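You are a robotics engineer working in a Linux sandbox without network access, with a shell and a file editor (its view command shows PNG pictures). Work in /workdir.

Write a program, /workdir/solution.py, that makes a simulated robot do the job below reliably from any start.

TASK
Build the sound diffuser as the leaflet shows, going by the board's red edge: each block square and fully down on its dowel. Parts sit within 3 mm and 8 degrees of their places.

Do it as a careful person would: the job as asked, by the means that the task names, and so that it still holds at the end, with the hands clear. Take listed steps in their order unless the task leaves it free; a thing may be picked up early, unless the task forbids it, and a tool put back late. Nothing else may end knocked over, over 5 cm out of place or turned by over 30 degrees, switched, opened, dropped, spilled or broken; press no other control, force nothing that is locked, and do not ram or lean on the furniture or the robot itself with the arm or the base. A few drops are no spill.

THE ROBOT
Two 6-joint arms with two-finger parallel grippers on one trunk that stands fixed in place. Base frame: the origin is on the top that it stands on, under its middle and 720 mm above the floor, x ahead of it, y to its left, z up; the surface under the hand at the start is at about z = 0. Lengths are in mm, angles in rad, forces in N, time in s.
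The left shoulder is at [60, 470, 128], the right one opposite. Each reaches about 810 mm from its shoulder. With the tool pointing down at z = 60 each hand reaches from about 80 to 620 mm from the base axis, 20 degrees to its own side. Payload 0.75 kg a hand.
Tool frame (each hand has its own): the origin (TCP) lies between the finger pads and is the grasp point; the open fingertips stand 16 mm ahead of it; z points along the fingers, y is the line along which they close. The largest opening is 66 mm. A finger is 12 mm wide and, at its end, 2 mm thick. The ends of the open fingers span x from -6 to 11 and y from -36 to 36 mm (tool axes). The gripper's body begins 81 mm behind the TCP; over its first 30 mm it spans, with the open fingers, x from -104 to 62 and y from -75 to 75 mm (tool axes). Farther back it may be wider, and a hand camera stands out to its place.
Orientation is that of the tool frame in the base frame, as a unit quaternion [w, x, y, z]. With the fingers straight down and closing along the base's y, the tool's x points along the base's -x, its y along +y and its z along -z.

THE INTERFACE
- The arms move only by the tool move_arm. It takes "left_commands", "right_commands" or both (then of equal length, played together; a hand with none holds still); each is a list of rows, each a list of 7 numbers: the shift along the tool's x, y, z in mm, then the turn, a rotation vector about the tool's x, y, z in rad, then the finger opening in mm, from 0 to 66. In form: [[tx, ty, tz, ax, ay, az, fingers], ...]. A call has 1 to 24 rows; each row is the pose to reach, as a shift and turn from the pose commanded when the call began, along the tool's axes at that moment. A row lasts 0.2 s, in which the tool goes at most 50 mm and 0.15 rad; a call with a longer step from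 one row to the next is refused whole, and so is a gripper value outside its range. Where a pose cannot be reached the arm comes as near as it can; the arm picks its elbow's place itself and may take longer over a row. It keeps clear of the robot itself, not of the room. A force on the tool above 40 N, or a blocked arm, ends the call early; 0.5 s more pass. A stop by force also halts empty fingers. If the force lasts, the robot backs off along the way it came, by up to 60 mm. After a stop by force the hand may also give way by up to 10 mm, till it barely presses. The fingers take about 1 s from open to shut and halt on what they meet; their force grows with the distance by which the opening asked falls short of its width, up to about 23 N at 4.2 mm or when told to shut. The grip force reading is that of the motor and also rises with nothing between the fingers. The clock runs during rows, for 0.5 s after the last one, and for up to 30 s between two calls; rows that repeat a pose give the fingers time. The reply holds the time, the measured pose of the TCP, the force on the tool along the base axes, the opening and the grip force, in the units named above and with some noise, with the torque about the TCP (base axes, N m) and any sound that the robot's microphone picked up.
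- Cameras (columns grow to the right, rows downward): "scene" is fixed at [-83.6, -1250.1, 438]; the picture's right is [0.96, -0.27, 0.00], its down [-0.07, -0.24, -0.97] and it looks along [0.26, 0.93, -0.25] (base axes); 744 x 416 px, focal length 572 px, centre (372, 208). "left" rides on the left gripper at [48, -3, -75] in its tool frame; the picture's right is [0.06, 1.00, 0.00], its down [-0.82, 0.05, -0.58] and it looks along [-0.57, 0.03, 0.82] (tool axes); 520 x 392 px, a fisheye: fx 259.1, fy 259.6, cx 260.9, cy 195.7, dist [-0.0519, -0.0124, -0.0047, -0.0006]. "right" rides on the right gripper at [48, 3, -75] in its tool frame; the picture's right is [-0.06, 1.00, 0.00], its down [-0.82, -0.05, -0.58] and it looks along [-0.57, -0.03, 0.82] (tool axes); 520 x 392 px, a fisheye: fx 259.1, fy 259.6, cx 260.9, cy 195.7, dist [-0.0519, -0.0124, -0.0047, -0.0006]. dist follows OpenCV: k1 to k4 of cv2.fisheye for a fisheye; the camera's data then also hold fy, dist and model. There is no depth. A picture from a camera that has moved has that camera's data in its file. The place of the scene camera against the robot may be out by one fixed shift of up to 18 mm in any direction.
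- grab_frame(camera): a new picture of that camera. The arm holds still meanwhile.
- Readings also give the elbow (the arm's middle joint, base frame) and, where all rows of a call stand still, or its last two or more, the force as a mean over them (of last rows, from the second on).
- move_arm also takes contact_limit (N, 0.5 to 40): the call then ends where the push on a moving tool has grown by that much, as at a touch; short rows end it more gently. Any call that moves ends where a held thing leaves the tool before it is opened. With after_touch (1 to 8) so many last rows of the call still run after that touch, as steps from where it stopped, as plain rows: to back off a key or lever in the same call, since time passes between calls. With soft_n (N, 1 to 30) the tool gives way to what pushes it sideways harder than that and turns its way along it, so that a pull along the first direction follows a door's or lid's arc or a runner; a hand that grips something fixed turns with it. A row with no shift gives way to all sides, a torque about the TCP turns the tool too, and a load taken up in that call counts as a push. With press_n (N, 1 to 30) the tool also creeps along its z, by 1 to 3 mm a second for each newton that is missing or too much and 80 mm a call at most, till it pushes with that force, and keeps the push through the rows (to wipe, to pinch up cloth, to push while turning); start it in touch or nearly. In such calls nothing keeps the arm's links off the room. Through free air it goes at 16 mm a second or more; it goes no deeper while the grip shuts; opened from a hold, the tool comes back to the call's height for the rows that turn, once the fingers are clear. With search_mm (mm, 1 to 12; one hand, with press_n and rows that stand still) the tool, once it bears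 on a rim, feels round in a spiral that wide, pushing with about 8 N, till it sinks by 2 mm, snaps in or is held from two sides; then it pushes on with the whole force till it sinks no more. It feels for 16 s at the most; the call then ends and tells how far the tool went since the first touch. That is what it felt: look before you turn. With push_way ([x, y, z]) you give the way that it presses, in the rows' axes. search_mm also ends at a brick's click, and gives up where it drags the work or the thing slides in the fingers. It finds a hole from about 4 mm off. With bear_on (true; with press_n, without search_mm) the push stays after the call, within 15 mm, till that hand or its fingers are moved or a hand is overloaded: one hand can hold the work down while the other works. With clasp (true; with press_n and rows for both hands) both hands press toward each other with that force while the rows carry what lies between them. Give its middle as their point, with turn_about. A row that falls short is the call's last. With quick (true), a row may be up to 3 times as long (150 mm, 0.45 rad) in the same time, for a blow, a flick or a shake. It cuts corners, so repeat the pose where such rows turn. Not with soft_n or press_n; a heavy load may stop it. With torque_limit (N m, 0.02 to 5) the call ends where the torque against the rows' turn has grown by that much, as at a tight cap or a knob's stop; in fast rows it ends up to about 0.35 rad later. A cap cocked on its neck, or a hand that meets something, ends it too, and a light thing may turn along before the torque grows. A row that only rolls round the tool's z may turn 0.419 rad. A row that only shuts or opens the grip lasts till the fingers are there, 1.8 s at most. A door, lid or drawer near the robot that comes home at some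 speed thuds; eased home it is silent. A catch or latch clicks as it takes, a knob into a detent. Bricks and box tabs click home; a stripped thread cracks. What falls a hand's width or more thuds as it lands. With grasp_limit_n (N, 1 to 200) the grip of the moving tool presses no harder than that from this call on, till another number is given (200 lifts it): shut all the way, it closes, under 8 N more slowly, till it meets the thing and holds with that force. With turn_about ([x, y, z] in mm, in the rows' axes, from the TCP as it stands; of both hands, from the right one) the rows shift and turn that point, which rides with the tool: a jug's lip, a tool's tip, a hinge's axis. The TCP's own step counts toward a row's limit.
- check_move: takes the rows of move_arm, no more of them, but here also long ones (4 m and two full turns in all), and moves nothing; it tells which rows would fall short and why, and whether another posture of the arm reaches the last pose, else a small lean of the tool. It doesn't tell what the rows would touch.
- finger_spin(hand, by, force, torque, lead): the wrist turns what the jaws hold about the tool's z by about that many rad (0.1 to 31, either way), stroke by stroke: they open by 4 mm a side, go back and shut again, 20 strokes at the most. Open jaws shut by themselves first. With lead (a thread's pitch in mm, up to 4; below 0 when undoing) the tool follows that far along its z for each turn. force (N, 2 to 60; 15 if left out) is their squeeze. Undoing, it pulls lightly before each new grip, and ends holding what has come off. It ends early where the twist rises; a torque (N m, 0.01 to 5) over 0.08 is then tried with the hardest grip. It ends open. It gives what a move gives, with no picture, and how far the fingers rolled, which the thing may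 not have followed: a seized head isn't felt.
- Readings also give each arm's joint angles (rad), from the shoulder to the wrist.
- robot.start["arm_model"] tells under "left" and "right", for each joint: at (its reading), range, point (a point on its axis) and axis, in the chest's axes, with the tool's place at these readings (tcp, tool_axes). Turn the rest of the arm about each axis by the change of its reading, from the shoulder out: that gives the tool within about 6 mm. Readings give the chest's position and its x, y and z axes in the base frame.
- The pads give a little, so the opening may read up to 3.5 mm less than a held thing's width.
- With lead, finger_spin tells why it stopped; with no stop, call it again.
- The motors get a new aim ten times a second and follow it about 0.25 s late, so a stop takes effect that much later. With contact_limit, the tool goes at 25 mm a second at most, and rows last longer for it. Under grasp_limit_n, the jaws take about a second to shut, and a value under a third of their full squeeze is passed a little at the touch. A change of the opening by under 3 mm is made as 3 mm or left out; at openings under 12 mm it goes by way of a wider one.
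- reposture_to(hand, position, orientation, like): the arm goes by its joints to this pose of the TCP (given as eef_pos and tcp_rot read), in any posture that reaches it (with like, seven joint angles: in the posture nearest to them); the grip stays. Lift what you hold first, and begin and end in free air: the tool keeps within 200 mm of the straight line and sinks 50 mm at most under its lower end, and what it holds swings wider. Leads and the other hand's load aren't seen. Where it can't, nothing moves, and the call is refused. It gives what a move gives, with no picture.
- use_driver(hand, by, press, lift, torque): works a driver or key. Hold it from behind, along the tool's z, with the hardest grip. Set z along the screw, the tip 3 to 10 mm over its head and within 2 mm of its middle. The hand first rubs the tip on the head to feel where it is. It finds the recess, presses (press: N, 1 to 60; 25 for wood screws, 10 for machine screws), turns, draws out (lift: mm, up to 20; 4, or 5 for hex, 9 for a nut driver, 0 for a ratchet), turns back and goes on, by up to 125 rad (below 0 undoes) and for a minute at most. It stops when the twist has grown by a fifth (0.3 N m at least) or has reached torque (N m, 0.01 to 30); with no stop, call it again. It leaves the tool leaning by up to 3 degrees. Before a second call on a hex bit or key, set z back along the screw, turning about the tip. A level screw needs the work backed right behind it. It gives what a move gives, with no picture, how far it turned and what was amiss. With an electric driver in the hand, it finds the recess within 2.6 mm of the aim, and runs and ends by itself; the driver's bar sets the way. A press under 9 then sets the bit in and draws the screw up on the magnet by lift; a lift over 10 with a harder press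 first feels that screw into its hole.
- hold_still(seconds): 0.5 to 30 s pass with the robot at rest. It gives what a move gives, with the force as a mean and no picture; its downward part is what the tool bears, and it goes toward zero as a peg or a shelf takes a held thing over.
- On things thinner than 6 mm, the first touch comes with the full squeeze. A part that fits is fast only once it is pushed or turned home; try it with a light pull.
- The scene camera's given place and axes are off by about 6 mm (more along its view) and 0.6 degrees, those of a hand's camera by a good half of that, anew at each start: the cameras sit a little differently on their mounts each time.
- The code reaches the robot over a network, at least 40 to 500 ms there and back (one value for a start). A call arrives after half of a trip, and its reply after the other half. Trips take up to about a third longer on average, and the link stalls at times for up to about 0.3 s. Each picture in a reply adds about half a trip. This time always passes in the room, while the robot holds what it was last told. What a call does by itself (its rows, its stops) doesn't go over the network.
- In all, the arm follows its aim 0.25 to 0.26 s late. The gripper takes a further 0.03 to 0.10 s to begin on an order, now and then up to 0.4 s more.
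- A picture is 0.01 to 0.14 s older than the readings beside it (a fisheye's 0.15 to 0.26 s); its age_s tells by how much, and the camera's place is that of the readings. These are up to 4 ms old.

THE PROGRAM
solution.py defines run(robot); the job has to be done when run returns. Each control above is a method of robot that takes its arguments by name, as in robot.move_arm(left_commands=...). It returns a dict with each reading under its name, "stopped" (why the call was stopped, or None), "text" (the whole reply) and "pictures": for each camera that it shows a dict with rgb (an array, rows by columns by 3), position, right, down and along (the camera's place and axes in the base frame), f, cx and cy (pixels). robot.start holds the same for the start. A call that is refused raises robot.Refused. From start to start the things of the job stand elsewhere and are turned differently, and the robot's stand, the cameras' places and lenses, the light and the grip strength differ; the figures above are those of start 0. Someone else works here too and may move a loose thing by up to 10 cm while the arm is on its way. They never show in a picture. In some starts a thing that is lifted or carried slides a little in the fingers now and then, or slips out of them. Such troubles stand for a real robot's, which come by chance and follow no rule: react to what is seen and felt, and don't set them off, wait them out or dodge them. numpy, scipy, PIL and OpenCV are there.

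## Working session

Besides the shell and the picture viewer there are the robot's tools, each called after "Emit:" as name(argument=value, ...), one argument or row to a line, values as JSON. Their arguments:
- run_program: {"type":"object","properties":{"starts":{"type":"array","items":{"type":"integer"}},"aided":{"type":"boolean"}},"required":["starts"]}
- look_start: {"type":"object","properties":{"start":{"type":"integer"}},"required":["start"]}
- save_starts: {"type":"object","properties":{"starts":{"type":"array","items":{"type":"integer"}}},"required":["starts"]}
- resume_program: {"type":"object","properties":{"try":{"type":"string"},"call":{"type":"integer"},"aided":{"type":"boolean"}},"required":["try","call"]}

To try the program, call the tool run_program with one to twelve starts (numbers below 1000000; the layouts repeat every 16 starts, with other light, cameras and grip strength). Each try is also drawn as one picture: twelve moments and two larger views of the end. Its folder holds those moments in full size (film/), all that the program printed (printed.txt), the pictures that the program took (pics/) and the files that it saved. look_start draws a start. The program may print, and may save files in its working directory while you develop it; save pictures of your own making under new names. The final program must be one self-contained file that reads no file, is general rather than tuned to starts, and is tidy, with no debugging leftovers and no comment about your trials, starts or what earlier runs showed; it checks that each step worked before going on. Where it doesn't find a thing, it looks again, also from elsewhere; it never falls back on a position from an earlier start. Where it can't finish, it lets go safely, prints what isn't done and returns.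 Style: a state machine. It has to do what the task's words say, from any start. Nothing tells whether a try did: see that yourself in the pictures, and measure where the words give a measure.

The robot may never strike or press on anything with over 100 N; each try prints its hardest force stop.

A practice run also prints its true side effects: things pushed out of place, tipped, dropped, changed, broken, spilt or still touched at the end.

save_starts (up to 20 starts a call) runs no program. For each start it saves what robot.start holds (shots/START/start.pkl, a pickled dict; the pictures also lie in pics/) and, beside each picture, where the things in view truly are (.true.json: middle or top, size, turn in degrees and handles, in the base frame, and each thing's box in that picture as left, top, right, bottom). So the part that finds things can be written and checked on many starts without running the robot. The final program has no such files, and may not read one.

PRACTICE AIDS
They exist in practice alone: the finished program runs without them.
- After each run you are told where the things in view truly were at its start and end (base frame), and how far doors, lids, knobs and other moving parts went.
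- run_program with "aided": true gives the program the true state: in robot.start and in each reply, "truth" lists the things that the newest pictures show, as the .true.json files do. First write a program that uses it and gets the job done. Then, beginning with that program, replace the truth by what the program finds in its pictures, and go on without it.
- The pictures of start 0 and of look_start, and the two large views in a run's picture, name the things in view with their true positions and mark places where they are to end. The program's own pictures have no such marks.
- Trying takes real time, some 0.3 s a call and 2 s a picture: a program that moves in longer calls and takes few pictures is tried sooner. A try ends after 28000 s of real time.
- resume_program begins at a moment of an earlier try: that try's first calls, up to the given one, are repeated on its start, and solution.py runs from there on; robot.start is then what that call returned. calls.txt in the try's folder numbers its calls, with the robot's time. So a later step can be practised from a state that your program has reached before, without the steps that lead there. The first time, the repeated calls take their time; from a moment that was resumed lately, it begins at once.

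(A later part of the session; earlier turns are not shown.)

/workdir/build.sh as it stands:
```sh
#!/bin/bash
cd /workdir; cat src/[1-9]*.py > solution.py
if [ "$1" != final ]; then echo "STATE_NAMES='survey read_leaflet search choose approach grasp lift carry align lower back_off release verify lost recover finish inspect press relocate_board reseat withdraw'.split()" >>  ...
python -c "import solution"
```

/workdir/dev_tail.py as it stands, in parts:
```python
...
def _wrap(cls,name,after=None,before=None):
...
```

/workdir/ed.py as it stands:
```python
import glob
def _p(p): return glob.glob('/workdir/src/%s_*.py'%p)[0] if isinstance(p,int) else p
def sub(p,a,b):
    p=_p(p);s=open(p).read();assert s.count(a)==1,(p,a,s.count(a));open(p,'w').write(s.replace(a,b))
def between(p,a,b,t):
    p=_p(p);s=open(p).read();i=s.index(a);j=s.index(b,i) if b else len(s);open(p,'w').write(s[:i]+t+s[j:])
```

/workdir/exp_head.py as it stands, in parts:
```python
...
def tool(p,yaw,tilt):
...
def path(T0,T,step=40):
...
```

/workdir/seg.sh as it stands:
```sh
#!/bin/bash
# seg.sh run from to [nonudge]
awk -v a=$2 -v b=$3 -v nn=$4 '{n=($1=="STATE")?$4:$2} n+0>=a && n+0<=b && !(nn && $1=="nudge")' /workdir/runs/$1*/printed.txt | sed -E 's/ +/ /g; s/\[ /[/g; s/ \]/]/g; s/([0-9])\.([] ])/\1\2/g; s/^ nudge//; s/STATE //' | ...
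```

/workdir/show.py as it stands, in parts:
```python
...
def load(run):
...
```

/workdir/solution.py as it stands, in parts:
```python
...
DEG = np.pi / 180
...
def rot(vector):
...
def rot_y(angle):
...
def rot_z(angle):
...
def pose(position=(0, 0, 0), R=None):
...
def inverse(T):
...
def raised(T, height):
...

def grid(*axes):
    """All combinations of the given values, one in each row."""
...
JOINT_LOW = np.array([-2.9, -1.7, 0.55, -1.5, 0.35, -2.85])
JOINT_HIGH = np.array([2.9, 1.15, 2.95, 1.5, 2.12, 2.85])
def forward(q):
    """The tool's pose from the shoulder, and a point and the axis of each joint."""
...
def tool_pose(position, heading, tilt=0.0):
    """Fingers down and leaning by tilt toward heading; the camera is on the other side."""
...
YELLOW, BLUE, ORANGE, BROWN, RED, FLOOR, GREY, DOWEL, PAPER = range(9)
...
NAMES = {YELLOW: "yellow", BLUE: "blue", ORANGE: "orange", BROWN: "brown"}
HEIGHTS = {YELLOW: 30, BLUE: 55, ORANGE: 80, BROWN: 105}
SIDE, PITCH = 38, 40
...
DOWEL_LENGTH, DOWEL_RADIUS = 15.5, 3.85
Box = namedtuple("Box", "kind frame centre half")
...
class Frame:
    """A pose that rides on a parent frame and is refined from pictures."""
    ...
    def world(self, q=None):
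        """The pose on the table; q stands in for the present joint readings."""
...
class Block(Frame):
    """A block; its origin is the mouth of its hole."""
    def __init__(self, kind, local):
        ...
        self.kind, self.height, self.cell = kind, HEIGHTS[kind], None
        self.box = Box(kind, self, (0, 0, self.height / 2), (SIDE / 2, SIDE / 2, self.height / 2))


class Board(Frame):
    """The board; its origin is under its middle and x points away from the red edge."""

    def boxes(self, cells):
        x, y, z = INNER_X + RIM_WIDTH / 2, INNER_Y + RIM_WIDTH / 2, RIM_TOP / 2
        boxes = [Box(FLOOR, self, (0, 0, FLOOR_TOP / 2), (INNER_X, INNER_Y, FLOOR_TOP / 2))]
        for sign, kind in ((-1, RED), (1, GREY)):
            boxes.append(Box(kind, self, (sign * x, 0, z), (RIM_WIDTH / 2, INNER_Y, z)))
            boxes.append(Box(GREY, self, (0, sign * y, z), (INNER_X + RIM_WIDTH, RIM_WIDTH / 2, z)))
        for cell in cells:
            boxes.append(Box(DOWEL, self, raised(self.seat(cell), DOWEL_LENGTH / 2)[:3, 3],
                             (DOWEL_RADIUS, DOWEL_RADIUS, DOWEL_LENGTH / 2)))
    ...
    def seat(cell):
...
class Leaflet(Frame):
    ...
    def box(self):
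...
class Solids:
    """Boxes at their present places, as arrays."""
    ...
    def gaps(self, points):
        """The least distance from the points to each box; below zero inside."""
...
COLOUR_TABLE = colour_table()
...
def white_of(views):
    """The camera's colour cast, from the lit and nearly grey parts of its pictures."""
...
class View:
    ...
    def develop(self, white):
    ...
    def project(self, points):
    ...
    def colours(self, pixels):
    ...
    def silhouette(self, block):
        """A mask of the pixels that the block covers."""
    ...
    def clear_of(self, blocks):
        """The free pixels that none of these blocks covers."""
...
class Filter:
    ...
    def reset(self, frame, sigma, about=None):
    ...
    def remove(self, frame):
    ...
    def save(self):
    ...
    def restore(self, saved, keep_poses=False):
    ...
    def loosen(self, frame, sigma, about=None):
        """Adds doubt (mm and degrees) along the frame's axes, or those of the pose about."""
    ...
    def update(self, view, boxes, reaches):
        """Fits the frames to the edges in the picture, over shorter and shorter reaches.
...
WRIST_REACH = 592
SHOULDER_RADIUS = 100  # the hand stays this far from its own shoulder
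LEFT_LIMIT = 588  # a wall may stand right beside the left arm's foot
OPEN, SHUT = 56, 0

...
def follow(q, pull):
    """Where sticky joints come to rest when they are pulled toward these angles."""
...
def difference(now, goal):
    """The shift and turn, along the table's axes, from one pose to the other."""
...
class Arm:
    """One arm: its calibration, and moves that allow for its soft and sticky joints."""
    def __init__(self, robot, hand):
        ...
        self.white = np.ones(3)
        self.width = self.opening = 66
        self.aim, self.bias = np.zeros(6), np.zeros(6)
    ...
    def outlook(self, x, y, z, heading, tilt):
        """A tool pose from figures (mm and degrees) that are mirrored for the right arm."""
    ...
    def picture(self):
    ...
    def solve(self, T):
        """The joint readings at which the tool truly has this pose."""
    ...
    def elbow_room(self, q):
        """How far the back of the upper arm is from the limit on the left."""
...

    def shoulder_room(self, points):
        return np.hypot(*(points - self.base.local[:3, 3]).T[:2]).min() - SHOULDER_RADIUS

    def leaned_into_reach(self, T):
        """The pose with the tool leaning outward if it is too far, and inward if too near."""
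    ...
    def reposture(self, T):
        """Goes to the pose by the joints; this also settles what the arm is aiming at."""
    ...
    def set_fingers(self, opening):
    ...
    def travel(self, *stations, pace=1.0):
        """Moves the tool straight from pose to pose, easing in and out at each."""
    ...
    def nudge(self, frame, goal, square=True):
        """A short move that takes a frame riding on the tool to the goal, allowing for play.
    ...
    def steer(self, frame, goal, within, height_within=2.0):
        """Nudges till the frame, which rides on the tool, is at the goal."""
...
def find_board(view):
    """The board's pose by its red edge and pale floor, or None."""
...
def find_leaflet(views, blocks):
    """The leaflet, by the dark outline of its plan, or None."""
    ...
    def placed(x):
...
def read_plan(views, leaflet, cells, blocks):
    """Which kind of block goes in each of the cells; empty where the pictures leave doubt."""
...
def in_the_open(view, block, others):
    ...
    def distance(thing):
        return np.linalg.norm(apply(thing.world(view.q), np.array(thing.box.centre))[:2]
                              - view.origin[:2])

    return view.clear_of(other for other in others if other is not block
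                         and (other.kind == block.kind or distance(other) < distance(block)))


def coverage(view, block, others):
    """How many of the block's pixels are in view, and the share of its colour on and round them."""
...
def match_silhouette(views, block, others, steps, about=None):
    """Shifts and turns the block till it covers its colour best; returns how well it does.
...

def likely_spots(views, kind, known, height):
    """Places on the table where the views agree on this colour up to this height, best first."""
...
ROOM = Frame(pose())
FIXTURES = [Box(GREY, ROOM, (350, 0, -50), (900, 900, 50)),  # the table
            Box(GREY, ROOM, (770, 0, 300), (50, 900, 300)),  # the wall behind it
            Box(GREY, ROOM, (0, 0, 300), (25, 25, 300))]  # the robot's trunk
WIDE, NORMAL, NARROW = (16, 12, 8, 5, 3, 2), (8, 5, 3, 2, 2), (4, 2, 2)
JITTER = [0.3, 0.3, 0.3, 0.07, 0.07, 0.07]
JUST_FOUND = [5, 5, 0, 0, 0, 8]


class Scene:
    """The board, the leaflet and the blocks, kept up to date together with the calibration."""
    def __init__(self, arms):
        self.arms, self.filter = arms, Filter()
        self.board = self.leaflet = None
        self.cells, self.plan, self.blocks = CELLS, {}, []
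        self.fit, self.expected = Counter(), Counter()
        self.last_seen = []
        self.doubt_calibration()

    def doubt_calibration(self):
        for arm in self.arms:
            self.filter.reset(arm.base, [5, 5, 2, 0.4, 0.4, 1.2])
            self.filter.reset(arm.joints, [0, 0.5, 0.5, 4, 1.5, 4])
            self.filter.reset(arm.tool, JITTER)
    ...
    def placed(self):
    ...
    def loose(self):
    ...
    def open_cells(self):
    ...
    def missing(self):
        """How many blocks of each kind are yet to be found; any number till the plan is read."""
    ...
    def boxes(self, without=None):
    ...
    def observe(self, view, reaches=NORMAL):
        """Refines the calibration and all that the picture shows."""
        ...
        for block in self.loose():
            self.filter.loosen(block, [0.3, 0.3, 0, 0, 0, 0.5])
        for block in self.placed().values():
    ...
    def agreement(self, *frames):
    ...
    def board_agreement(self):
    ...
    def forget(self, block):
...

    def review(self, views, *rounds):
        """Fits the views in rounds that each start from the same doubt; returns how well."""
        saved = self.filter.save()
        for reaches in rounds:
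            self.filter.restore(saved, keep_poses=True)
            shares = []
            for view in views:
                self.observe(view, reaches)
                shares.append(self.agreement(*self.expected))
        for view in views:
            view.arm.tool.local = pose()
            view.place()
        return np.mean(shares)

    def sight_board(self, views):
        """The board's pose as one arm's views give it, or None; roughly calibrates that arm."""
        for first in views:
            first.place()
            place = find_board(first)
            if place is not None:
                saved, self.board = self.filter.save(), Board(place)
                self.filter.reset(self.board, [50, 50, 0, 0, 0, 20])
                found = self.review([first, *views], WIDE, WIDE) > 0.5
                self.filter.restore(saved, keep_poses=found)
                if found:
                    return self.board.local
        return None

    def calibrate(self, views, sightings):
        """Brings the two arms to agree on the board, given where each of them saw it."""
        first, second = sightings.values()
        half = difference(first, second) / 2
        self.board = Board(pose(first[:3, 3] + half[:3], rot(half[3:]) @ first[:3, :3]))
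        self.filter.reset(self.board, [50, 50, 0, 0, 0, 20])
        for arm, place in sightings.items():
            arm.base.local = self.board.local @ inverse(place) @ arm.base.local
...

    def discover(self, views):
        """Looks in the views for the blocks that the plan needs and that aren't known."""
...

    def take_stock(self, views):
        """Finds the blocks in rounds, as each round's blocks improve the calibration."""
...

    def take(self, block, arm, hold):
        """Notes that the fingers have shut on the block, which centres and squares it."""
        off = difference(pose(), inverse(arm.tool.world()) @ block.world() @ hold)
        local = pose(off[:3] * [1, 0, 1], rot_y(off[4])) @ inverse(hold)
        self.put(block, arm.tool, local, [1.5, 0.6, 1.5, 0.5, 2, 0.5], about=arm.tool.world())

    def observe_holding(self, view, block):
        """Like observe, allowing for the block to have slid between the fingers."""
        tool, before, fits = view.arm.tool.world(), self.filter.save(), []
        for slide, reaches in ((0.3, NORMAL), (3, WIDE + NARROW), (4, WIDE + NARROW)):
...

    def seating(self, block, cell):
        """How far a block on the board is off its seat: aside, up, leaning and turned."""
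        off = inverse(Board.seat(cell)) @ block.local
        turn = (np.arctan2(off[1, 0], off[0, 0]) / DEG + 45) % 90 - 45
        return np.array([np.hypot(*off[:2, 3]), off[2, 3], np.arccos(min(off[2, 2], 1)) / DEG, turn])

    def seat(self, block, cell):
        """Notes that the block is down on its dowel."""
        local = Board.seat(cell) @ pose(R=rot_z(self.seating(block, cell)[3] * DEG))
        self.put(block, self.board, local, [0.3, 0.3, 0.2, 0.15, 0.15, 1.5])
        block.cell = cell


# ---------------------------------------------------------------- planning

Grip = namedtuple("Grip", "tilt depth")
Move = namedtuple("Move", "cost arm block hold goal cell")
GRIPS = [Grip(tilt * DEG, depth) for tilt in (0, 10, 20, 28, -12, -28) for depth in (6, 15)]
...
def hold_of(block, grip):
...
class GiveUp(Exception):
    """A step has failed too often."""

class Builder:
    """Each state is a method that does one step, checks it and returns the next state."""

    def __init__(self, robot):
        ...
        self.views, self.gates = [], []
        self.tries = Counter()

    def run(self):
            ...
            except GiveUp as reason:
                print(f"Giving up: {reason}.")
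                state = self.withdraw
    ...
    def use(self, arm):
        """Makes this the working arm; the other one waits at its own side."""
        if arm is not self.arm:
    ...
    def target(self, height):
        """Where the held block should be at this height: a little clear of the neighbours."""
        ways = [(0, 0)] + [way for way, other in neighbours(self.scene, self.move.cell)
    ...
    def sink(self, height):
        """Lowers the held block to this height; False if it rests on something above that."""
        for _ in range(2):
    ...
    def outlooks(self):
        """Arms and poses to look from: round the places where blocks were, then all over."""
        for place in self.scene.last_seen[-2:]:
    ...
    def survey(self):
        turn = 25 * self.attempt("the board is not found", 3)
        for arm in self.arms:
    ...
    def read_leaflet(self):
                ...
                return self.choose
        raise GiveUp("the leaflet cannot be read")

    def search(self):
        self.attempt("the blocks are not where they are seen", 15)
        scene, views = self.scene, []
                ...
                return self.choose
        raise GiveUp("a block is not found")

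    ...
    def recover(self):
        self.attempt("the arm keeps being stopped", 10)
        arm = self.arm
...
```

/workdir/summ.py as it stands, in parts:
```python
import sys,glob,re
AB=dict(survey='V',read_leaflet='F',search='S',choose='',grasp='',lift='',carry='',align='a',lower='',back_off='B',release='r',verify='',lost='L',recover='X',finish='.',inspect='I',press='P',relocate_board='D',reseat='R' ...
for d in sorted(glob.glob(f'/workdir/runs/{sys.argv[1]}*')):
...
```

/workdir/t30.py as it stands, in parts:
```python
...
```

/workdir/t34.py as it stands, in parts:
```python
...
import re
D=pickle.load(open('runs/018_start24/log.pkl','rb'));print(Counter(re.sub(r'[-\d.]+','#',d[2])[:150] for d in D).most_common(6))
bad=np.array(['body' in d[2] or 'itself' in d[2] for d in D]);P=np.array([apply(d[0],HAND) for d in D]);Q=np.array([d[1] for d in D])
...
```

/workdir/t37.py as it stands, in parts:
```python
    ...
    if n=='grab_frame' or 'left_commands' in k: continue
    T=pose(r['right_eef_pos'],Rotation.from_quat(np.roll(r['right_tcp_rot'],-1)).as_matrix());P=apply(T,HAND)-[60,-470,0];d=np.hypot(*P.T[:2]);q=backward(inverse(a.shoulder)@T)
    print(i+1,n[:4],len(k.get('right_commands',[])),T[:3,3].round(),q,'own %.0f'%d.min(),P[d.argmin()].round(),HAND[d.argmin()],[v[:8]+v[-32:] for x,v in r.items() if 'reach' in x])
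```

View /workdir/runs/019_start40/film.png

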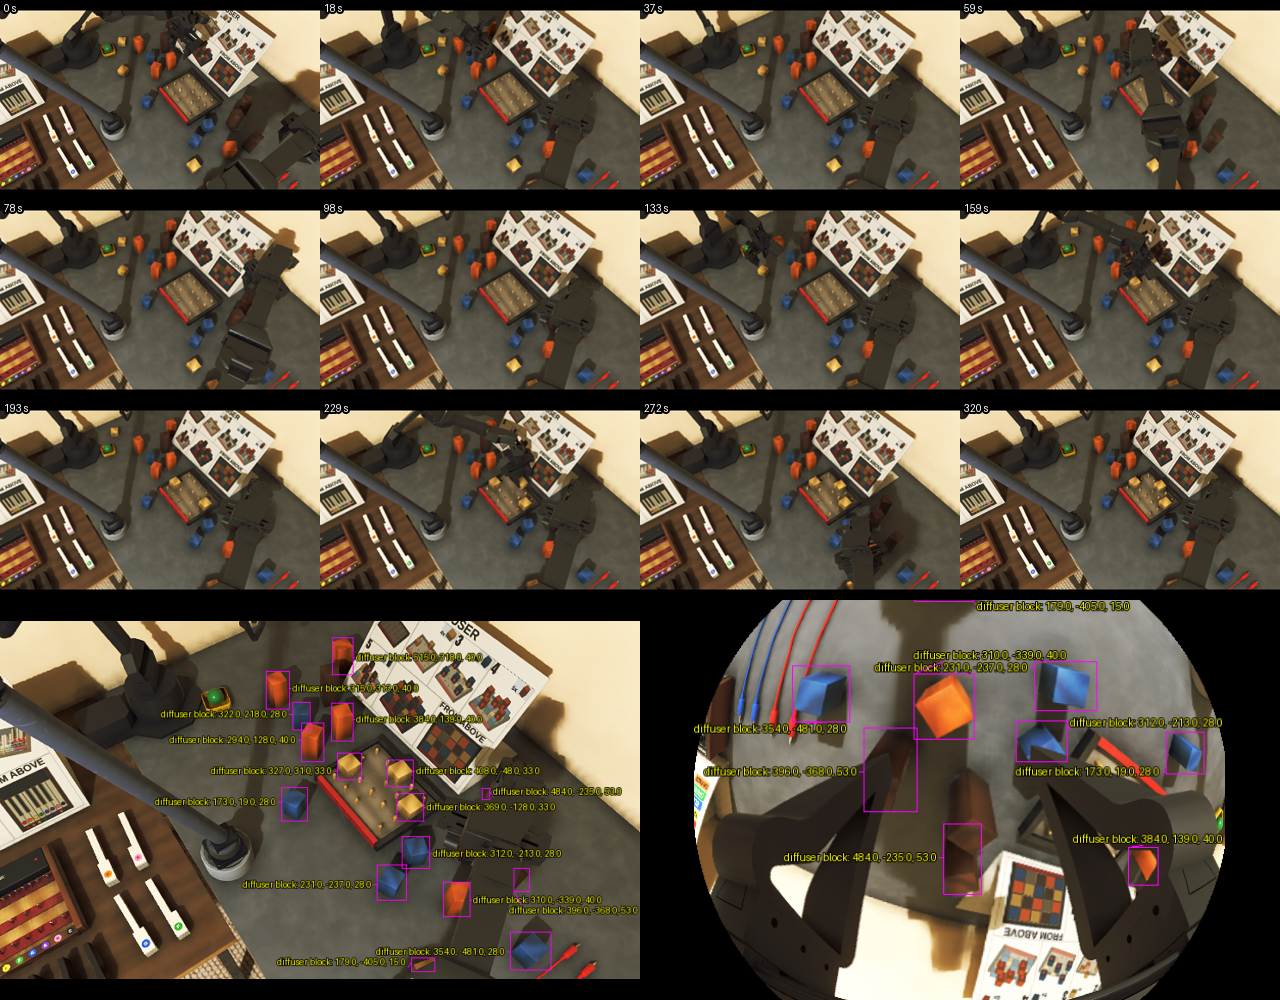

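```bash
cd /workdir && export OMP_NUM_THREADS=1 && cat > t38.py <<'E'
from lab import *
import re
D=pickle.load(open('runs/018_start24/log.pkl','rb'))[:300]
im=np.full((800,1400,3),255,np.uint8)
for T,q,t in D:
    if 'joint' in t: continue
    bad='body' in t;p=T[:3,3]-[60,-470,0];c=(0,0,255) if bad else (0,160,0)
    cv2.circle(im,(int(np.hypot(*p[:2])*3),int(750-p[2]*3)),5,c,-1)
    if p[2]<100: cv2.circle(im,(int(850+p[0]*2.4),int(600-p[1]*2.4)),5,c,-1)
for r in range(50,230,10): cv2.line(im,(r*3,100),(r*3,750),(200,200,200));cv2.putText(im,str(r),(r*3-10,770),0,.35,0)
for z in range(0,220,20): cv2.line(im,(150,750-z*3),(680,750-z*3),(200,200,200));cv2.putText(im,str(z),(110,750-z*3),0,.4,0)
cv2.circle(im,(850,600),int(135*2.4),(0,0,0))
for run in('019_start40','017_start24','019_start32','019_start37'):
  for n,k,r in pickle.load(open(f'runs/{run}/log.pkl','rb'))[0]:
    if 'right_commands' in k:
        p=np.array(r['right_eef_pos'])-[60,-470,0];bad=any('reach' in x for x in r)
        if np.hypot(*p[:2])<220: cv2.drawMarker(im,(int(np.hypot(*p[:2])*3),int(750-p[2]*3)),(255,0,255) if bad else (255,0,0),0,10,2)
cv2.imwrite('v/a.png',im)
E
python t38.py
```

```text
(no output)
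```

View /workdir/v/a.png

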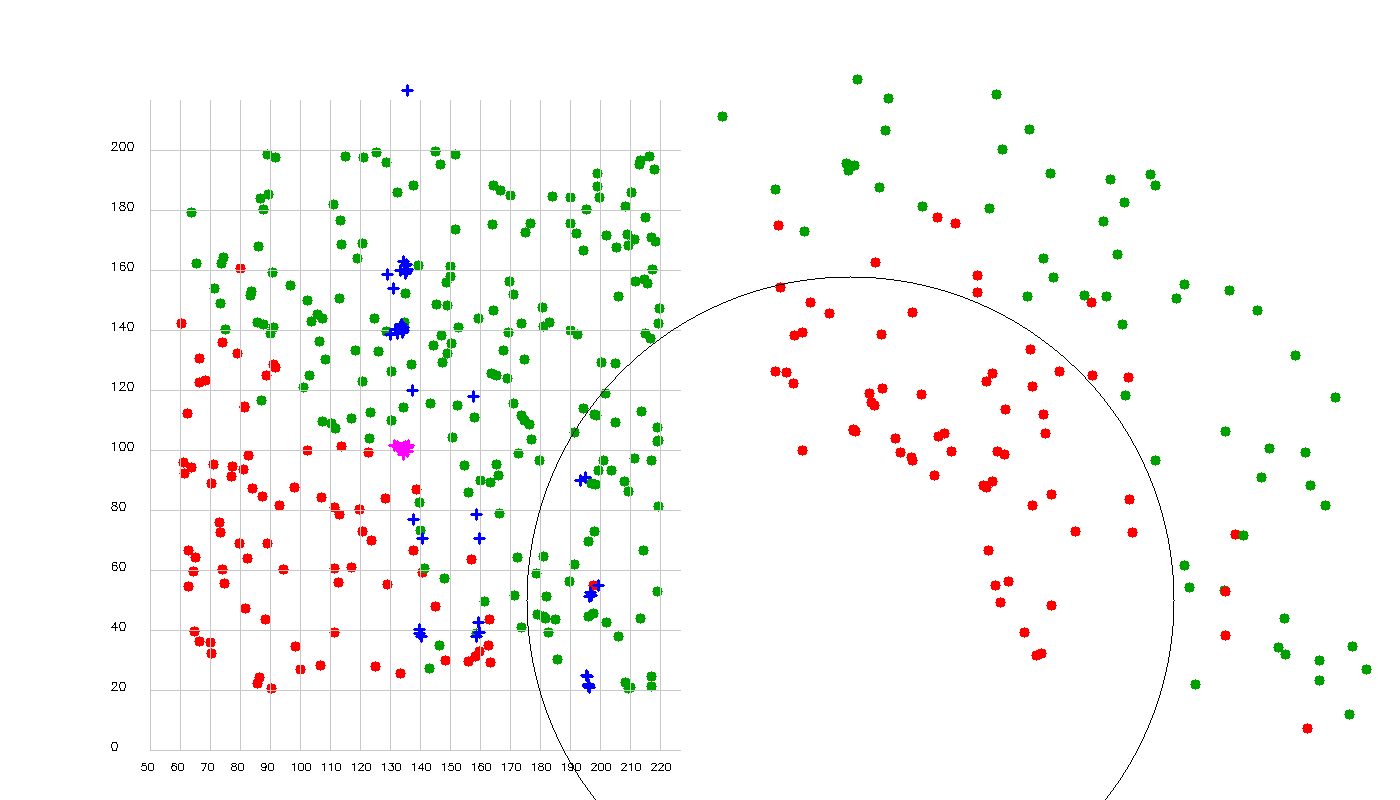

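```bash
cd /workdir && export OMP_NUM_THREADS=1 && ./build.sh final && cat >> solution.py <<'E'
import pickle
def run(robot):
    rng=np.random.default_rng(0);out=[]
    a=Arm(robot,'left');b=Arm(robot,'right')
    b.reposture(b.outlook(300,330,230,30,0));a.reposture(a.outlook(300,330,230,30,0))
    b.reposture(tool_pose((220,-380,150),0.5))
    def ask(T,op):
        q=b.solve(T)
        if min((q-JOINT_LOW).min(),(JOINT_HIGH-q).min())<0: return None
        o=inverse(forward(b.aim)[0]);rows=[[*difference(pose(),o@forward(x)[0]).tolist(),op] for x in [*np.linspace(b.aim,b.solve(raised(T,100)),3)[1:],q]]
        try: t=robot.check_move(right_commands=rows)['text']
        except robot.Refused as e: t='REF '+str(e)
        out.append((T,q,t,op));return 'every row' in t
    B=Block(YELLOW,pose((179,-405,0),rot_z(-106*DEG)))
    for op in(56,46):
      b.set_fingers(op)
      for k,Q in enumerate(QUARTERS):
        for t in(-28,-12,0,20):
            print(op,k,t,[ask(B.local@Q@pose((dx,0,0))@hold_of(B,Grip(t*DEG,6)),op) for dx in(-12,-6,0,6,12)])
    b.set_fingers(56)
    for w in(0,.25,.5,.8,1.1,1.5):
      for hd in(0,45,90):
        o=[]
        for z in(24,70):
            lo,hi=90,170
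            for _ in range(5):
                r=(lo+hi)/2
                if ask(tool_pose((60+r*np.cos(w),-470+r*np.sin(w),z),w,-25*DEG)@pose(R=rot_z(hd*DEG)),56): hi=r
                else: lo=r
            o.append(hi)
        print(w,hd,o)
    pickle.dump(out,open('log.pkl','wb'));print(' '*3000)
E
```

```text
(no output)
```

Emit:
run_program(
  starts=[40],
  aided=true,
)

```text
start 40: the program ran to its end; ended at 32 s after 346 calls; force stops 0; side effects: none; picture: runs/020_start40/film.png
truly, at the start (base frame, mm): diffuser block middle [267.0, 401.0, 15.0], turned 144.0 degrees; diffuser block middle [168.0, -307.0, 15.0], turned -92.0 degrees; diffuser block middle [179.0, -405.0, 15.0], turned -106.0 degrees; diffuser block middle [178.0, 234.0, 15.0], turned 115.0 degrees; diffuser block middle [312.0, -213.0, 28.0], turned -112.0 degrees; diffuser block middle [322.0, 218.0, 28.0], turned -126.0 degrees; diffuser block middle [173.0, 19.0, 28.0], turned 24.0 degrees; diffuser block middle [231.0, -237.0, 28.0], turned -67.0 degrees; diffuser block middle [354.0, -481.0, 28.0], turned 4.0 degrees; diffuser block middle [294.0, 128.0, 40.0], turned -147.0 degrees; diffuser block middle [315.0, 313.0, 40.0], turned -4.0 degrees; diffuser block middle [515.0, 318.0, 40.0], turned 172.0 degrees; diffuser block middle [310.0, -339.0, 40.0], turned 55.0 degrees; diffuser block middle [384.0, 139.0, 40.0], turned -107.0 degrees; diffuser block middle [396.0, -368.0, 53.0], turned 96.0 degrees; diffuser block middle [484.0, -235.0, 53.0], turned 129.0 degrees
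truly, at the end (base frame, mm): diffuser block middle [267.0, 401.0, 15.0], turned 144.0 degrees; diffuser block middle [168.0, -307.0, 15.0], turned -92.0 degrees; diffuser block middle [179.0, -405.0, 15.0], turned -106.0 degrees; diffuser block middle [178.0, 234.0, 15.0], turned 115.0 degrees; diffuser block middle [312.0, -213.0, 28.0], turned -112.0 degrees; diffuser block middle [322.0, 218.0, 28.0], turned -126.0 degrees; diffuser block middle [173.0, 19.0, 28.0], turned 24.0 degrees; diffuser block middle [231.0, -237.0, 28.0], turned -67.0 degrees; diffuser block middle [354.0, -481.0, 28.0], turned 4.0 degrees; diffuser block middle [294.0, 128.0, 40.0], turned -147.0 degrees; diffuser block middle [315.0, 313.0, 40.0], turned -4.0 degrees; diffuser block middle [515.0, 318.0, 40.0], turned 172.0 degrees; diffuser block middle [310.0, -339.0, 40.0], turned 55.0 degrees; diffuser block middle [384.0, 139.0, 40.0], turned -107.0 degrees; diffuser block middle [396.0, -368.0, 53.0], turned 96.0 degrees; diffuser block middle [484.0, -235.0, 53.0], turned 129.0 degrees
```

```bash
cd /workdir && ./build.sh && sed 's/True/Y/g;s/False/./g;s/None/-/g;s/,//g' runs/020_start40/printed.txt | cut -c1-100
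```

```text
56 0 -28 [. . . . .]
56 0 -12 [. . . . .]
56 0 0 [. . . . .]
56 0 20 [. . . . .]
56 1 -28 [. . . . .]
56 1 -12 [. . . . .]
56 1 0 [. . . . .]
56 1 20 [. . . . .]
56 2 -28 [. . . . .]
56 2 -12 [. . . . .]
56 2 0 [. . . . .]
56 2 20 [. . . . .]
56 3 -28 [. . . . .]
56 3 -12 [. . . . .]
56 3 0 [. . . . .]
56 3 20 [. . . . .]
46 0 -28 [. . . . .]
46 0 -12 [. . . . .]
46 0 0 [. . . . .]
46 0 20 [. . . . .]
46 1 -28 [. . . . Y]
46 1 -12 [. . . . .]
46 1 0 [. . . . .]
46 1 20 [. . . . .]
46 2 -28 [. . . . .]
46 2 -12 [. . . . .]
46 2 0 [. . . . .]
46 2 20 [. . . . .]
46 3 -28 [. . . . .]
46 3 -12 [. . . . .]
46 3 0 [. . . . .]
46 3 20 [Y . . . .]
0 0 [130.0 130.0]
0 45 [145.0 145.0]
0 90 [147.5 147.5]
0.25 0 [132.5 132.5]
0.25 45 [142.5 140.0]
0.25 90 [152.5 152.5]
0.5 0 [132.5 132.5]
0.5 45 [150.0 147.5]
0.5 90 [152.5 152.5]
0.8 0 [132.5 132.5]
0.8 45 [152.5 150.0]
0.8 90 [152.5 152.5]
1.1 0 [130.0 127.5]
1.1 45 [150.0 147.5]
1.1 90 [145.0 145.0]
1.5 0 [125.0 127.5]
1.5 45 [137.5 137.5]
1.5 90 [147.5 145.0]
                                                                                                    
```

```bash
cd /workdir && export OMP_NUM_THREADS=1 && cat > t39.py <<'E'
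from lab import *
D=[d+(66,) for d in pickle.load(open('runs/018_start24/log.pkl','rb'))[:300]]+pickle.load(open('runs/020_start40/log.pkl','rb'))
D=[d for d in D if 'joint' not in d[2]];bad=np.array(['body' in d[2] for d in D])
P=np.array([apply(d[0],hand_points(d[3]))-[60,-470,0] for d in D]);r=np.hypot(P[...,0],P[...,1]);z=P[...,2];res=[]
for R1,H1,R2,H2 in itertools.product(range(108,124,2),range(70,100,4),range(70,110,5),range(130,200,10)):
    g=np.minimum(np.maximum(r-R1,z-H1),np.maximum(r-R2,z-H2)).min(1);res.append((int(3*(bad&(g>0)).sum()+(~bad&(g<=0)).sum()),R1,H1,R2,H2,g[bad].max().round(),g[~bad].min().round()))
for x in sorted(res)[:6]: print(*x)
_,R1,H1,R2,H2,*_=sorted(res)[0];g=np.minimum(np.maximum(r-R1,z-H1),np.maximum(r-R2,z-H2)).min(1)
print(np.sort(g[bad])[-20:].round(),np.sort(g[~bad])[:40].round(),len(D),bad.sum())
E
python t39.py; ./seg.sh 019_start36 385 404 1; ./seg.sh 019_start38 462 483 1; ./seg.sh 019_start46 186 194; grep -h "left the tool" runs/019_*/printed.txt | cut -c1-300; grep -h "sound" runs/019_*/printed.txt | cut -c1-200 | head
```

```text
59 116 82 70 130 12.0 -10.0
62 116 78 70 130 12.0 -10.0
62 116 86 70 130 12.0 -10.0
64 116 90 70 130 12.0 -10.0
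64 118 82 70 130 12.0 -12.0
65 116 78 75 130 12.0 -10.0
[-1. -1. -1. -1. -1. -1. -1. -1. -1. -0. -0. -0.  2.  2.  2.  2.  2.  2.  2. 12.] [-10. -10.  -9.  -8.  -8.  -8.  -8.  -6.  -6.  -6.  -6.  -6.  -5.  -5.  -3.  -3.  -3.  -3.  -3.  -3.  -3.  -3.  -1.  -1.  -1.  -1.  -1.  -1.  -1.  -1.  -1.  -1.  -1.  -1.  -1.   0.   0.   1.   1.
   2.] 625 330
 obs 385 all 0.88 board 0.87 block 0.89/70 seating [0.5 -0.3 0.3 -0.8] bd [345.6 54.5 0.7]
choose call 385 t 607.3 
approach call 385 t 607.3 left orange at [309.2 370.5 -0] -> (3, 3) cost 4.0 tilt 20 depth 6
 obs 388 all 0.97 board 0.00 block 0.97/79 at [309.6 370.3 0] bd [345.6 54.6 0.7]
 obs 390 all 0.94 board 0.00 block 0.94/107 at [309.9 370.5 0] bd [345.7 54.6 0.7]
grasp call 390 t 619.3 
lift call 393 t 624.2 
 !! 394 stopped stopped in row 6 (left hand): the held thing left the tool; the commanded pose is now the measured one
recover call 394 t 626.6 
lost call 396 t 629.4 
choose call 398 t 633.6 
search call 398 t 633.6 
choose call 400 t 636.6 
approach call 400 t 636.6 left orange at [305 372 0] -> (3, 3) cost 4.0 tilt 20 depth 6
 obs 402 all 0.96 board 0.00 block 0.99/79 at [304.9 371.9 0] bd [345.7 54.5 0.7]
 obs 404 all 0.90 board 0.00 block 0.88/109 at [304.6 371.9 0] bd [345.7 54.5 0.7]
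grasp call 404 t 642.0 
choose call 462 t 841.0 
approach call 462 t 841.0 left brown at [129.9 -0.1 0] -> (3, 1) cost 1.2 tilt 10 depth 15
 obs 465 all 0.78 board 0.72 block 0.89/71 at [129.8 -1.2 0] bd [347.8 103.6 -0]
 obs 467 all 0.75 board 0.72 block 0.77/92 at [129.6 -1.3 0] bd [347.9 103.6 -0]
grasp call 467 t 851.8 
lift call 470 t 858.2 
 obs 472 all 0.76 board 0.68 block 0.85/83 inhand [-1.6 0.1 -2.1 0.1 0.1 -0.1] err [-279.6 -144.1 11.6 0.6 0.2 0.3] bd [347.9 103.6 -0]
carry call 472 t 860.3 
 !! 473 stopped stopped in row 7 (left hand): the held thing left the tool; the commanded pose is now the measured one
recover call 473 t 863.7 
lost call 475 t 866.7 
choose call 477 t 871.4 
search call 477 t 871.4 
choose call 479 t 874.3 
approach call 479 t 874.3 left brown at [129.4 0 0] -> (3, 1) cost 1.2 tilt 10 depth 15
 obs 481 all 0.76 board 0.69 block 0.87/69 at [129.1 -0 0] bd [347.9 103.6 -0]
 obs 483 all 0.72 board 0.68 block 0.75/92 at [129 -0.1 0] bd [347.9 103.6 -0]
grasp call 483 t 880.6 
 186 s 35.3 was [1.7 1.6 10.2] now [0.9 1.1 0.3 -0.1 -0.1 0.2] dq [-2 8 19 1 -26 -7] bias [1 -5 7 2 -5 -3] F [1 -1 2]
 187 s 35.3 was [0.9 1.1 0.3] now [0.7 1.1 0 -0.1 -0.1 0.2] dq [-0 -0 2 0 -1 -0] bias [3 -6 7 2 -5 -2] F [1 -0 1]
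 188 s 35.3 was [0.7 1.1 0] now [-0 1.6 -2 -0 -0 0.1] dq [-0 0 7 -0 -5 1] bias [4 -6 11 1 -7 -1] F [1 -1 1]
 189 s 35.3 was [-0 1.6 -2] now [-0.2 -0.8 0 0.4 0.4 0.2] dq [-3 15 -34 -1 29 -3] bias [3 -7 11 1 -8 -2] F [-6 7 -1]
lower call 189 t 370.0 
 190 z 26.3 was [-0.2 -0.8 9] now [0.9 0.1 0.9 0.1 0.1 0.2] dq [3 1 26 1 -33 1] bias [4 -6 8 1 -7 -1] F [1 -2 2]
 191 z 17.3 was [0 0 9.9] now [-0.4 0.3 -0.1 -0.1 -0.1 0.3] dq [-1 2 31 1 -39 -2] bias [3 -6 8 2 -6 -3] F [1 -1 4]
release call 191 t 373.2 
verify call 193 t 377.2 
 obs 194 all 0.82 board 0.86 block 0.88/71 seating [0.4 -1.8 0.7 -0.2] bd [347.5 0.9 -0.7]
choose call 194 t 377.2 
approach call 194 t 377.2 left blue at [361.8 274.9 -0] -> (0, 0) cost 1.3 tilt 0 depth 15
  !! 394 stopped stopped in row 6 (left hand): the held thing left the tool; the commanded pose is now the measured one
  !! 473 stopped stopped in row 7 (left hand): the held thing left the tool; the commanded pose is now the measured one
```

```bash
cd /workdir && export OMP_NUM_THREADS=1 && cat > /tmp/e.py <<'E'
import sys;sys.path.insert(0,'/workdir')
from ed import *
# ---- frames
sub(2,"""        self.box = Box(kind, self, (0, 0, self.height / 2), (SIDE / 2, SIDE / 2, self.height / 2))
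""","""        self.box = Box(kind, self, (0, 0, self.height / 2), (SIDE / 2, SIDE / 2, self.height / 2))

    def middle(self, q=None):
        return apply(self.world(q), np.array(self.box.centre))

    def centred(self, middle, R):
        \"\"\"The pose that has the block's middle at this point.\"\"\"
        return pose(middle, R) @ pose((0, 0, -self.height / 2))

    def stands(self):
        \"\"\"Whether it is upright on the table.\"\"\"
        T = self.world()
        return T[2, 2] > np.cos(10 * DEG) and abs(T[2, 3]) < 9
""")
# ---- arm
sub(5,"SHOULDER_RADIUS = 100  # the hand stays this far from its own shoulder\n","FOOT_RADIUS, FOOT_TOP = 117, 85  # the space round an arm's foot that its hand may not enter\n")
between(5,"    def shoulder_room(","    def leaned_into_reach(","""    def foot_room(self, T, points):
        \"\"\"How far these points of the tool are from the space round the arm's foot.\"\"\"
        x, y, z = apply(forward(self.solve(T))[0], points).T
        return np.maximum(np.hypot(x, y) - FOOT_RADIUS, z + self.shoulder[2, 3] - FOOT_TOP).min()

""")
sub(5,"OPEN, SHUT = 56, 0","SHUT, OPEN, WIDE_OPEN = 0, 56, 66")
sub(5,"self.width = self.opening = 66","self.width = self.opening = WIDE_OPEN")
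# ---- finding
sub(6,"""        return np.linalg.norm(apply(thing.world(view.q), np.array(thing.box.centre))[:2]
                              - view.origin[:2])

    return view.clear_of(other for other in others if other is not block
                         and (other.kind == block.kind or distance(other) < distance(block)))
""","""        return np.linalg.norm((thing.middle(view.q) - view.origin)[:2])

    def in_the_way(other):
        above = other.middle(view.q)[2] + other.height / 2 > block.middle(view.q)[2] - reach_down
        return other.kind == block.kind or (above and distance(other) < distance(block))

    reach_down = np.abs(block.world(view.q)[2, :3]) @ block.box.half - 8
    return view.clear_of(other for other in others if other is not block and in_the_way(other))
""")
between(6,"def likely_spots(",None,'''def likely_spots(views, kind, known, height, level):
    """Middles, at this level, of columns in which the views agree on this colour, with scores."""
    xs, ys = np.arange(-40, 690, 5), np.arange(-580, 581, 5)
    hits, looks = np.zeros((2, len(xs) * len(ys)))
    other_kinds = [k for k in HEIGHTS if k != kind]
    for view in views:
        chance = COLOUR_TABLE[view.index, kind]
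        counts = (view.clear_of(block for block in known if block.kind == kind)
                  * (1 - 0.8 * COLOUR_TABLE[:, other_kinds].sum(1)[view.index]))
        ground = grid(xs, ys, [0])
        near = np.linalg.norm(ground - view.origin, axis=1) < 520
        for z in level + np.linspace(-1, 1, 4) * (height / 2 - 6):
            at = view.at(view.project(ground[near] + [0, 0, z]))
            hits[near] += chance[at] * counts[at]
            looks[near] += counts[at]
    hits, looks = (cv2.blur(a.reshape(len(xs), len(ys)), (7, 7)) for a in (hits, looks))
    score = hits / (looks + 1)
    peaks = np.argwhere((score > 0.5) & (score == cv2.dilate(score, np.ones((9, 9)))))
    return sorted(((score[i, j], (xs[i], ys[j], level)) for i, j in peaks), reverse=True)


def best_views(views, block):
    def size(view):
        mask = view.silhouette(block) > 0
        return (mask & view.free).sum() ** 2 / (mask.sum() + 1)

    return sorted(views, key=size)[-3:]


def sureness(views, block, others):
    """How well the block's colour fills its outline and ends there, from 0 to 1."""
    area, on, off = np.array([coverage(view, block, others) for view in views]).T
    return area @ (on - off) / (area.sum() + 100)


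def fitted_blocks(views, kind, spot, known, turns, *rounds):
    """The convincing fits, best first, of a block that starts at the spot with each turn."""
    fits = []
    for R in turns:
        block = Block(kind, pose())
        block.local = block.centred(spot, R)
        views = best_views(views, block)
        scores = [match_silhouette(views, block, known, steps, about=pose(block.middle()))
                  for steps in rounds]
        if sureness(views, block, known) > 0.48:
            fits.append((scores[-1], block))
    return [block for _, block in sorted(fits, key=lambda fit: -fit[0])]


def shows_hole(view, block):
    """Whether the picture shows a hole in the end of the block that is taken for its top."""
    ring = [(*10 * rot_z(angle)[:2, 0], block.height) for angle in np.arange(8) * np.pi / 4]
    points = apply(block.world(), np.array([(0, 0, block.height), *ring]))
    sight, pixels = view.origin - points[0], view.project(points)
    light = view.colours(pixels[None])[0].sum(1)
    return (sight @ block.world()[:3, 2] > 0.3 * np.linalg.norm(sight)
            and view.free[view.at(pixels)].all() and light[0] < 0.7 * light[1:].min())
''')
# ---- scene
sub(7,"Box(GREY, ROOM, (0, 0, 300), (25, 25, 300))","Box(GREY, ROOM, (0, 0, 300), (32, 32, 300))")
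sub(7,"JUST_FOUND = [5, 5, 0, 0, 0, 8]\n","""JUST_FOUND = [5, 5, 0, 0, 0, 8]
STANDING = [rot_z(yaw * DEG) for yaw in (0, 45)]
LYING = [rot_z(yaw * DEG) @ rot_y(np.pi / 2) for yaw in range(0, 360, 45)]
""")
sub(7,"""        self.board = self.leaflet = None
""","""        self.board, self.leaflet = Board(pose()), None
""")
sub(7,"""        self.last_seen = []
        self.doubt_calibration()
""","""        self.last_seen = []
        self.doubt_calibration()
        self.doubt_board()

    def doubt_board(self):
        self.filter.reset(self.board, [50, 50, 0, 0, 0, 20])
""")
sub(7,"self.filter.loosen(block, [0.3, 0.3, 0, 0, 0, 0.5])","self.filter.loosen(block, [0.3, 0.3, 0, 0, 0, 0.5], about=pose(block.middle()))")
between(7,"    def review(","    def calibrate(",'''    def review(self, views, *rounds):
        """Observes the views together, in rounds that each start from the same doubt."""
        saved = self.filter.save()
        for reaches in rounds:
            self.filter.restore(saved, keep_poses=True)
            fit, expected = Counter(), Counter()
            for view in views:
                self.observe(view, reaches)
                fit, expected = fit + self.fit, expected + self.expected
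            self.fit, self.expected = fit, expected
        self.replace_views(views)

    @staticmethod
    def replace_views(views):
        for view in views:
            view.arm.tool.local = pose()
            view.place()

    def sight_board(self, views):
        """The board's pose as one arm's views give it, or None; roughly calibrates that arm."""
        for first in views:
            first.place()
            place = find_board(first)
            if place is not None:
                saved, self.board.local = self.filter.save(), place
                self.doubt_board()
                self.review([first, *views], WIDE, WIDE)
                found = self.board_agreement() > 0.5
                self.filter.restore(saved, keep_poses=found)
                if found:
                    return self.board.local
        return None

''')
sub(7,"""        self.board = Board(pose(first[:3, 3] + half[:3], rot(half[3:]) @ first[:3, :3]))
        self.filter.reset(self.board, [50, 50, 0, 0, 0, 20])
""","""        self.board.local = pose(first[:3, 3] + half[:3], rot(half[3:]) @ first[:3, :3])
        self.doubt_board()
""")
between(7,"    def discover(","    def take_stock(",'''    def has_room_for(self, block):
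        return self.obstacles(without=block).gaps(block.middle()[None]).min() > 12

    def discover(self, views):
        """Looks for standing blocks that the plan needs and that aren't known."""
        for kind in sorted(self.missing(), reverse=True):
            height = HEIGHTS[kind]
            for _, spot in likely_spots(views, kind, self.blocks, height, height / 2)[:10]:
                if not self.missing()[kind]:
                    break
                fits = fitted_blocks(views, kind, spot, self.blocks, STANDING, (4, 4, 0, 0, 0, 15))
                if fits and self.has_room_for(fits[0]):
                    self.put(fits[0], None, fits[0].local, JUST_FOUND)

    def rediscover(self, views, kind):
        """Looks for one block that may have come to rest in any way and on anything."""
        spots = [spot for level in range(19, 150, 25)
                 for spot in likely_spots(views, kind, self.blocks, 30, level)]
        before, found = self.filter.save(), []
        for _, spot in sorted(spots, reverse=True)[:4]:
            for block in fitted_blocks(views, kind, spot, self.blocks, STANDING + LYING[:4],
                                       (4, 4, 6, 0, 0, 15), (3, 3, 3, 12, 12, 8))[:3]:
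                self.put(block, None, block.local, [4, 4, 4, 8, 8, 8], about=pose(block.middle()))
                self.review(best_views(views, block), NORMAL, NORMAL)
                if self.has_room_for(block):
                    found.append((self.fit[block] / (self.expected[block] + 15), block))
                self.blocks.remove(block)
                self.filter.restore(before)
                self.replace_views(views)
            share, block = max(found, key=lambda choice: choice[0], default=(0, None))
            if share > 0.7:
                break
        if found and share > 0.5:
            if block.local[2, 2] < 0:
                self.turn_over(block)
            self.leave(block, block.local)

    def leave(self, block, T):
        """Notes that the block is loose, at about this pose."""
        self.put(block, None, T, [3, 3, 2, 3, 3, 4])
        if block.stands():
            upright = pose(block.middle() * [1, 1, 0], rot_z(np.arctan2(T[1, 0], T[0, 0])))
            self.put(block, None, upright, [3, 3, 0, 0, 0, 4])

    def turn_over(self, block):
        """Notes that the block's hole is at its other end."""
        self.leave(block, block.centred(block.middle(), block.local[:3, :3] @ rot_y(np.pi)))

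''')
between(7,"    def take(self","    def observe_holding(",'''    def take(self, block, arm, hold):
        """Notes that the fingers have shut on the block, which centres it and may square it."""
        off = difference(pose(), inverse(arm.tool.world()) @ block.world() @ hold)
        if arm.width < SIDE + 2:
            hold = pose(R=rot_z(-skew(hold[:3, 1]))) @ hold
        local = pose(off[:3] * [1, 0, 1], rot_y(off[4])) @ inverse(hold)
        self.put(block, arm.tool, local, [1.5, 0.6, 1.5, 0.5, 2, 0.5], about=arm.tool.world())

''')
between(7,"    def seating(",None,'''    def seating(self, block, cell):
        """How far a block on the board is off its seat: aside, up, leaning and turned."""
        off = inverse(Board.seat(cell)) @ block.local
        return np.array([np.hypot(*off[:2, 3]), off[2, 3], np.arccos(min(off[2, 2], 1)) / DEG,
                         abs(skew(off[:3, 0])) / DEG])

    def judge(self, block, cell):
        """Notes, by what was last seen, whether a block on the board is down on this dowel."""
        if self.fit[block] < 0.4 * self.expected[block] - 5:
            self.forget(block)
        elif (self.seating(block, cell) > SEATED).any():
            self.leave(block, block.world())
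        else:
            local = Board.seat(cell) @ pose(R=rot_z(skew(block.local[:3, 0])))
            self.put(block, self.board, local, [0.3, 0.3, 0.2, 0.15, 0.15, 1.5])
            block.cell = cell
''')
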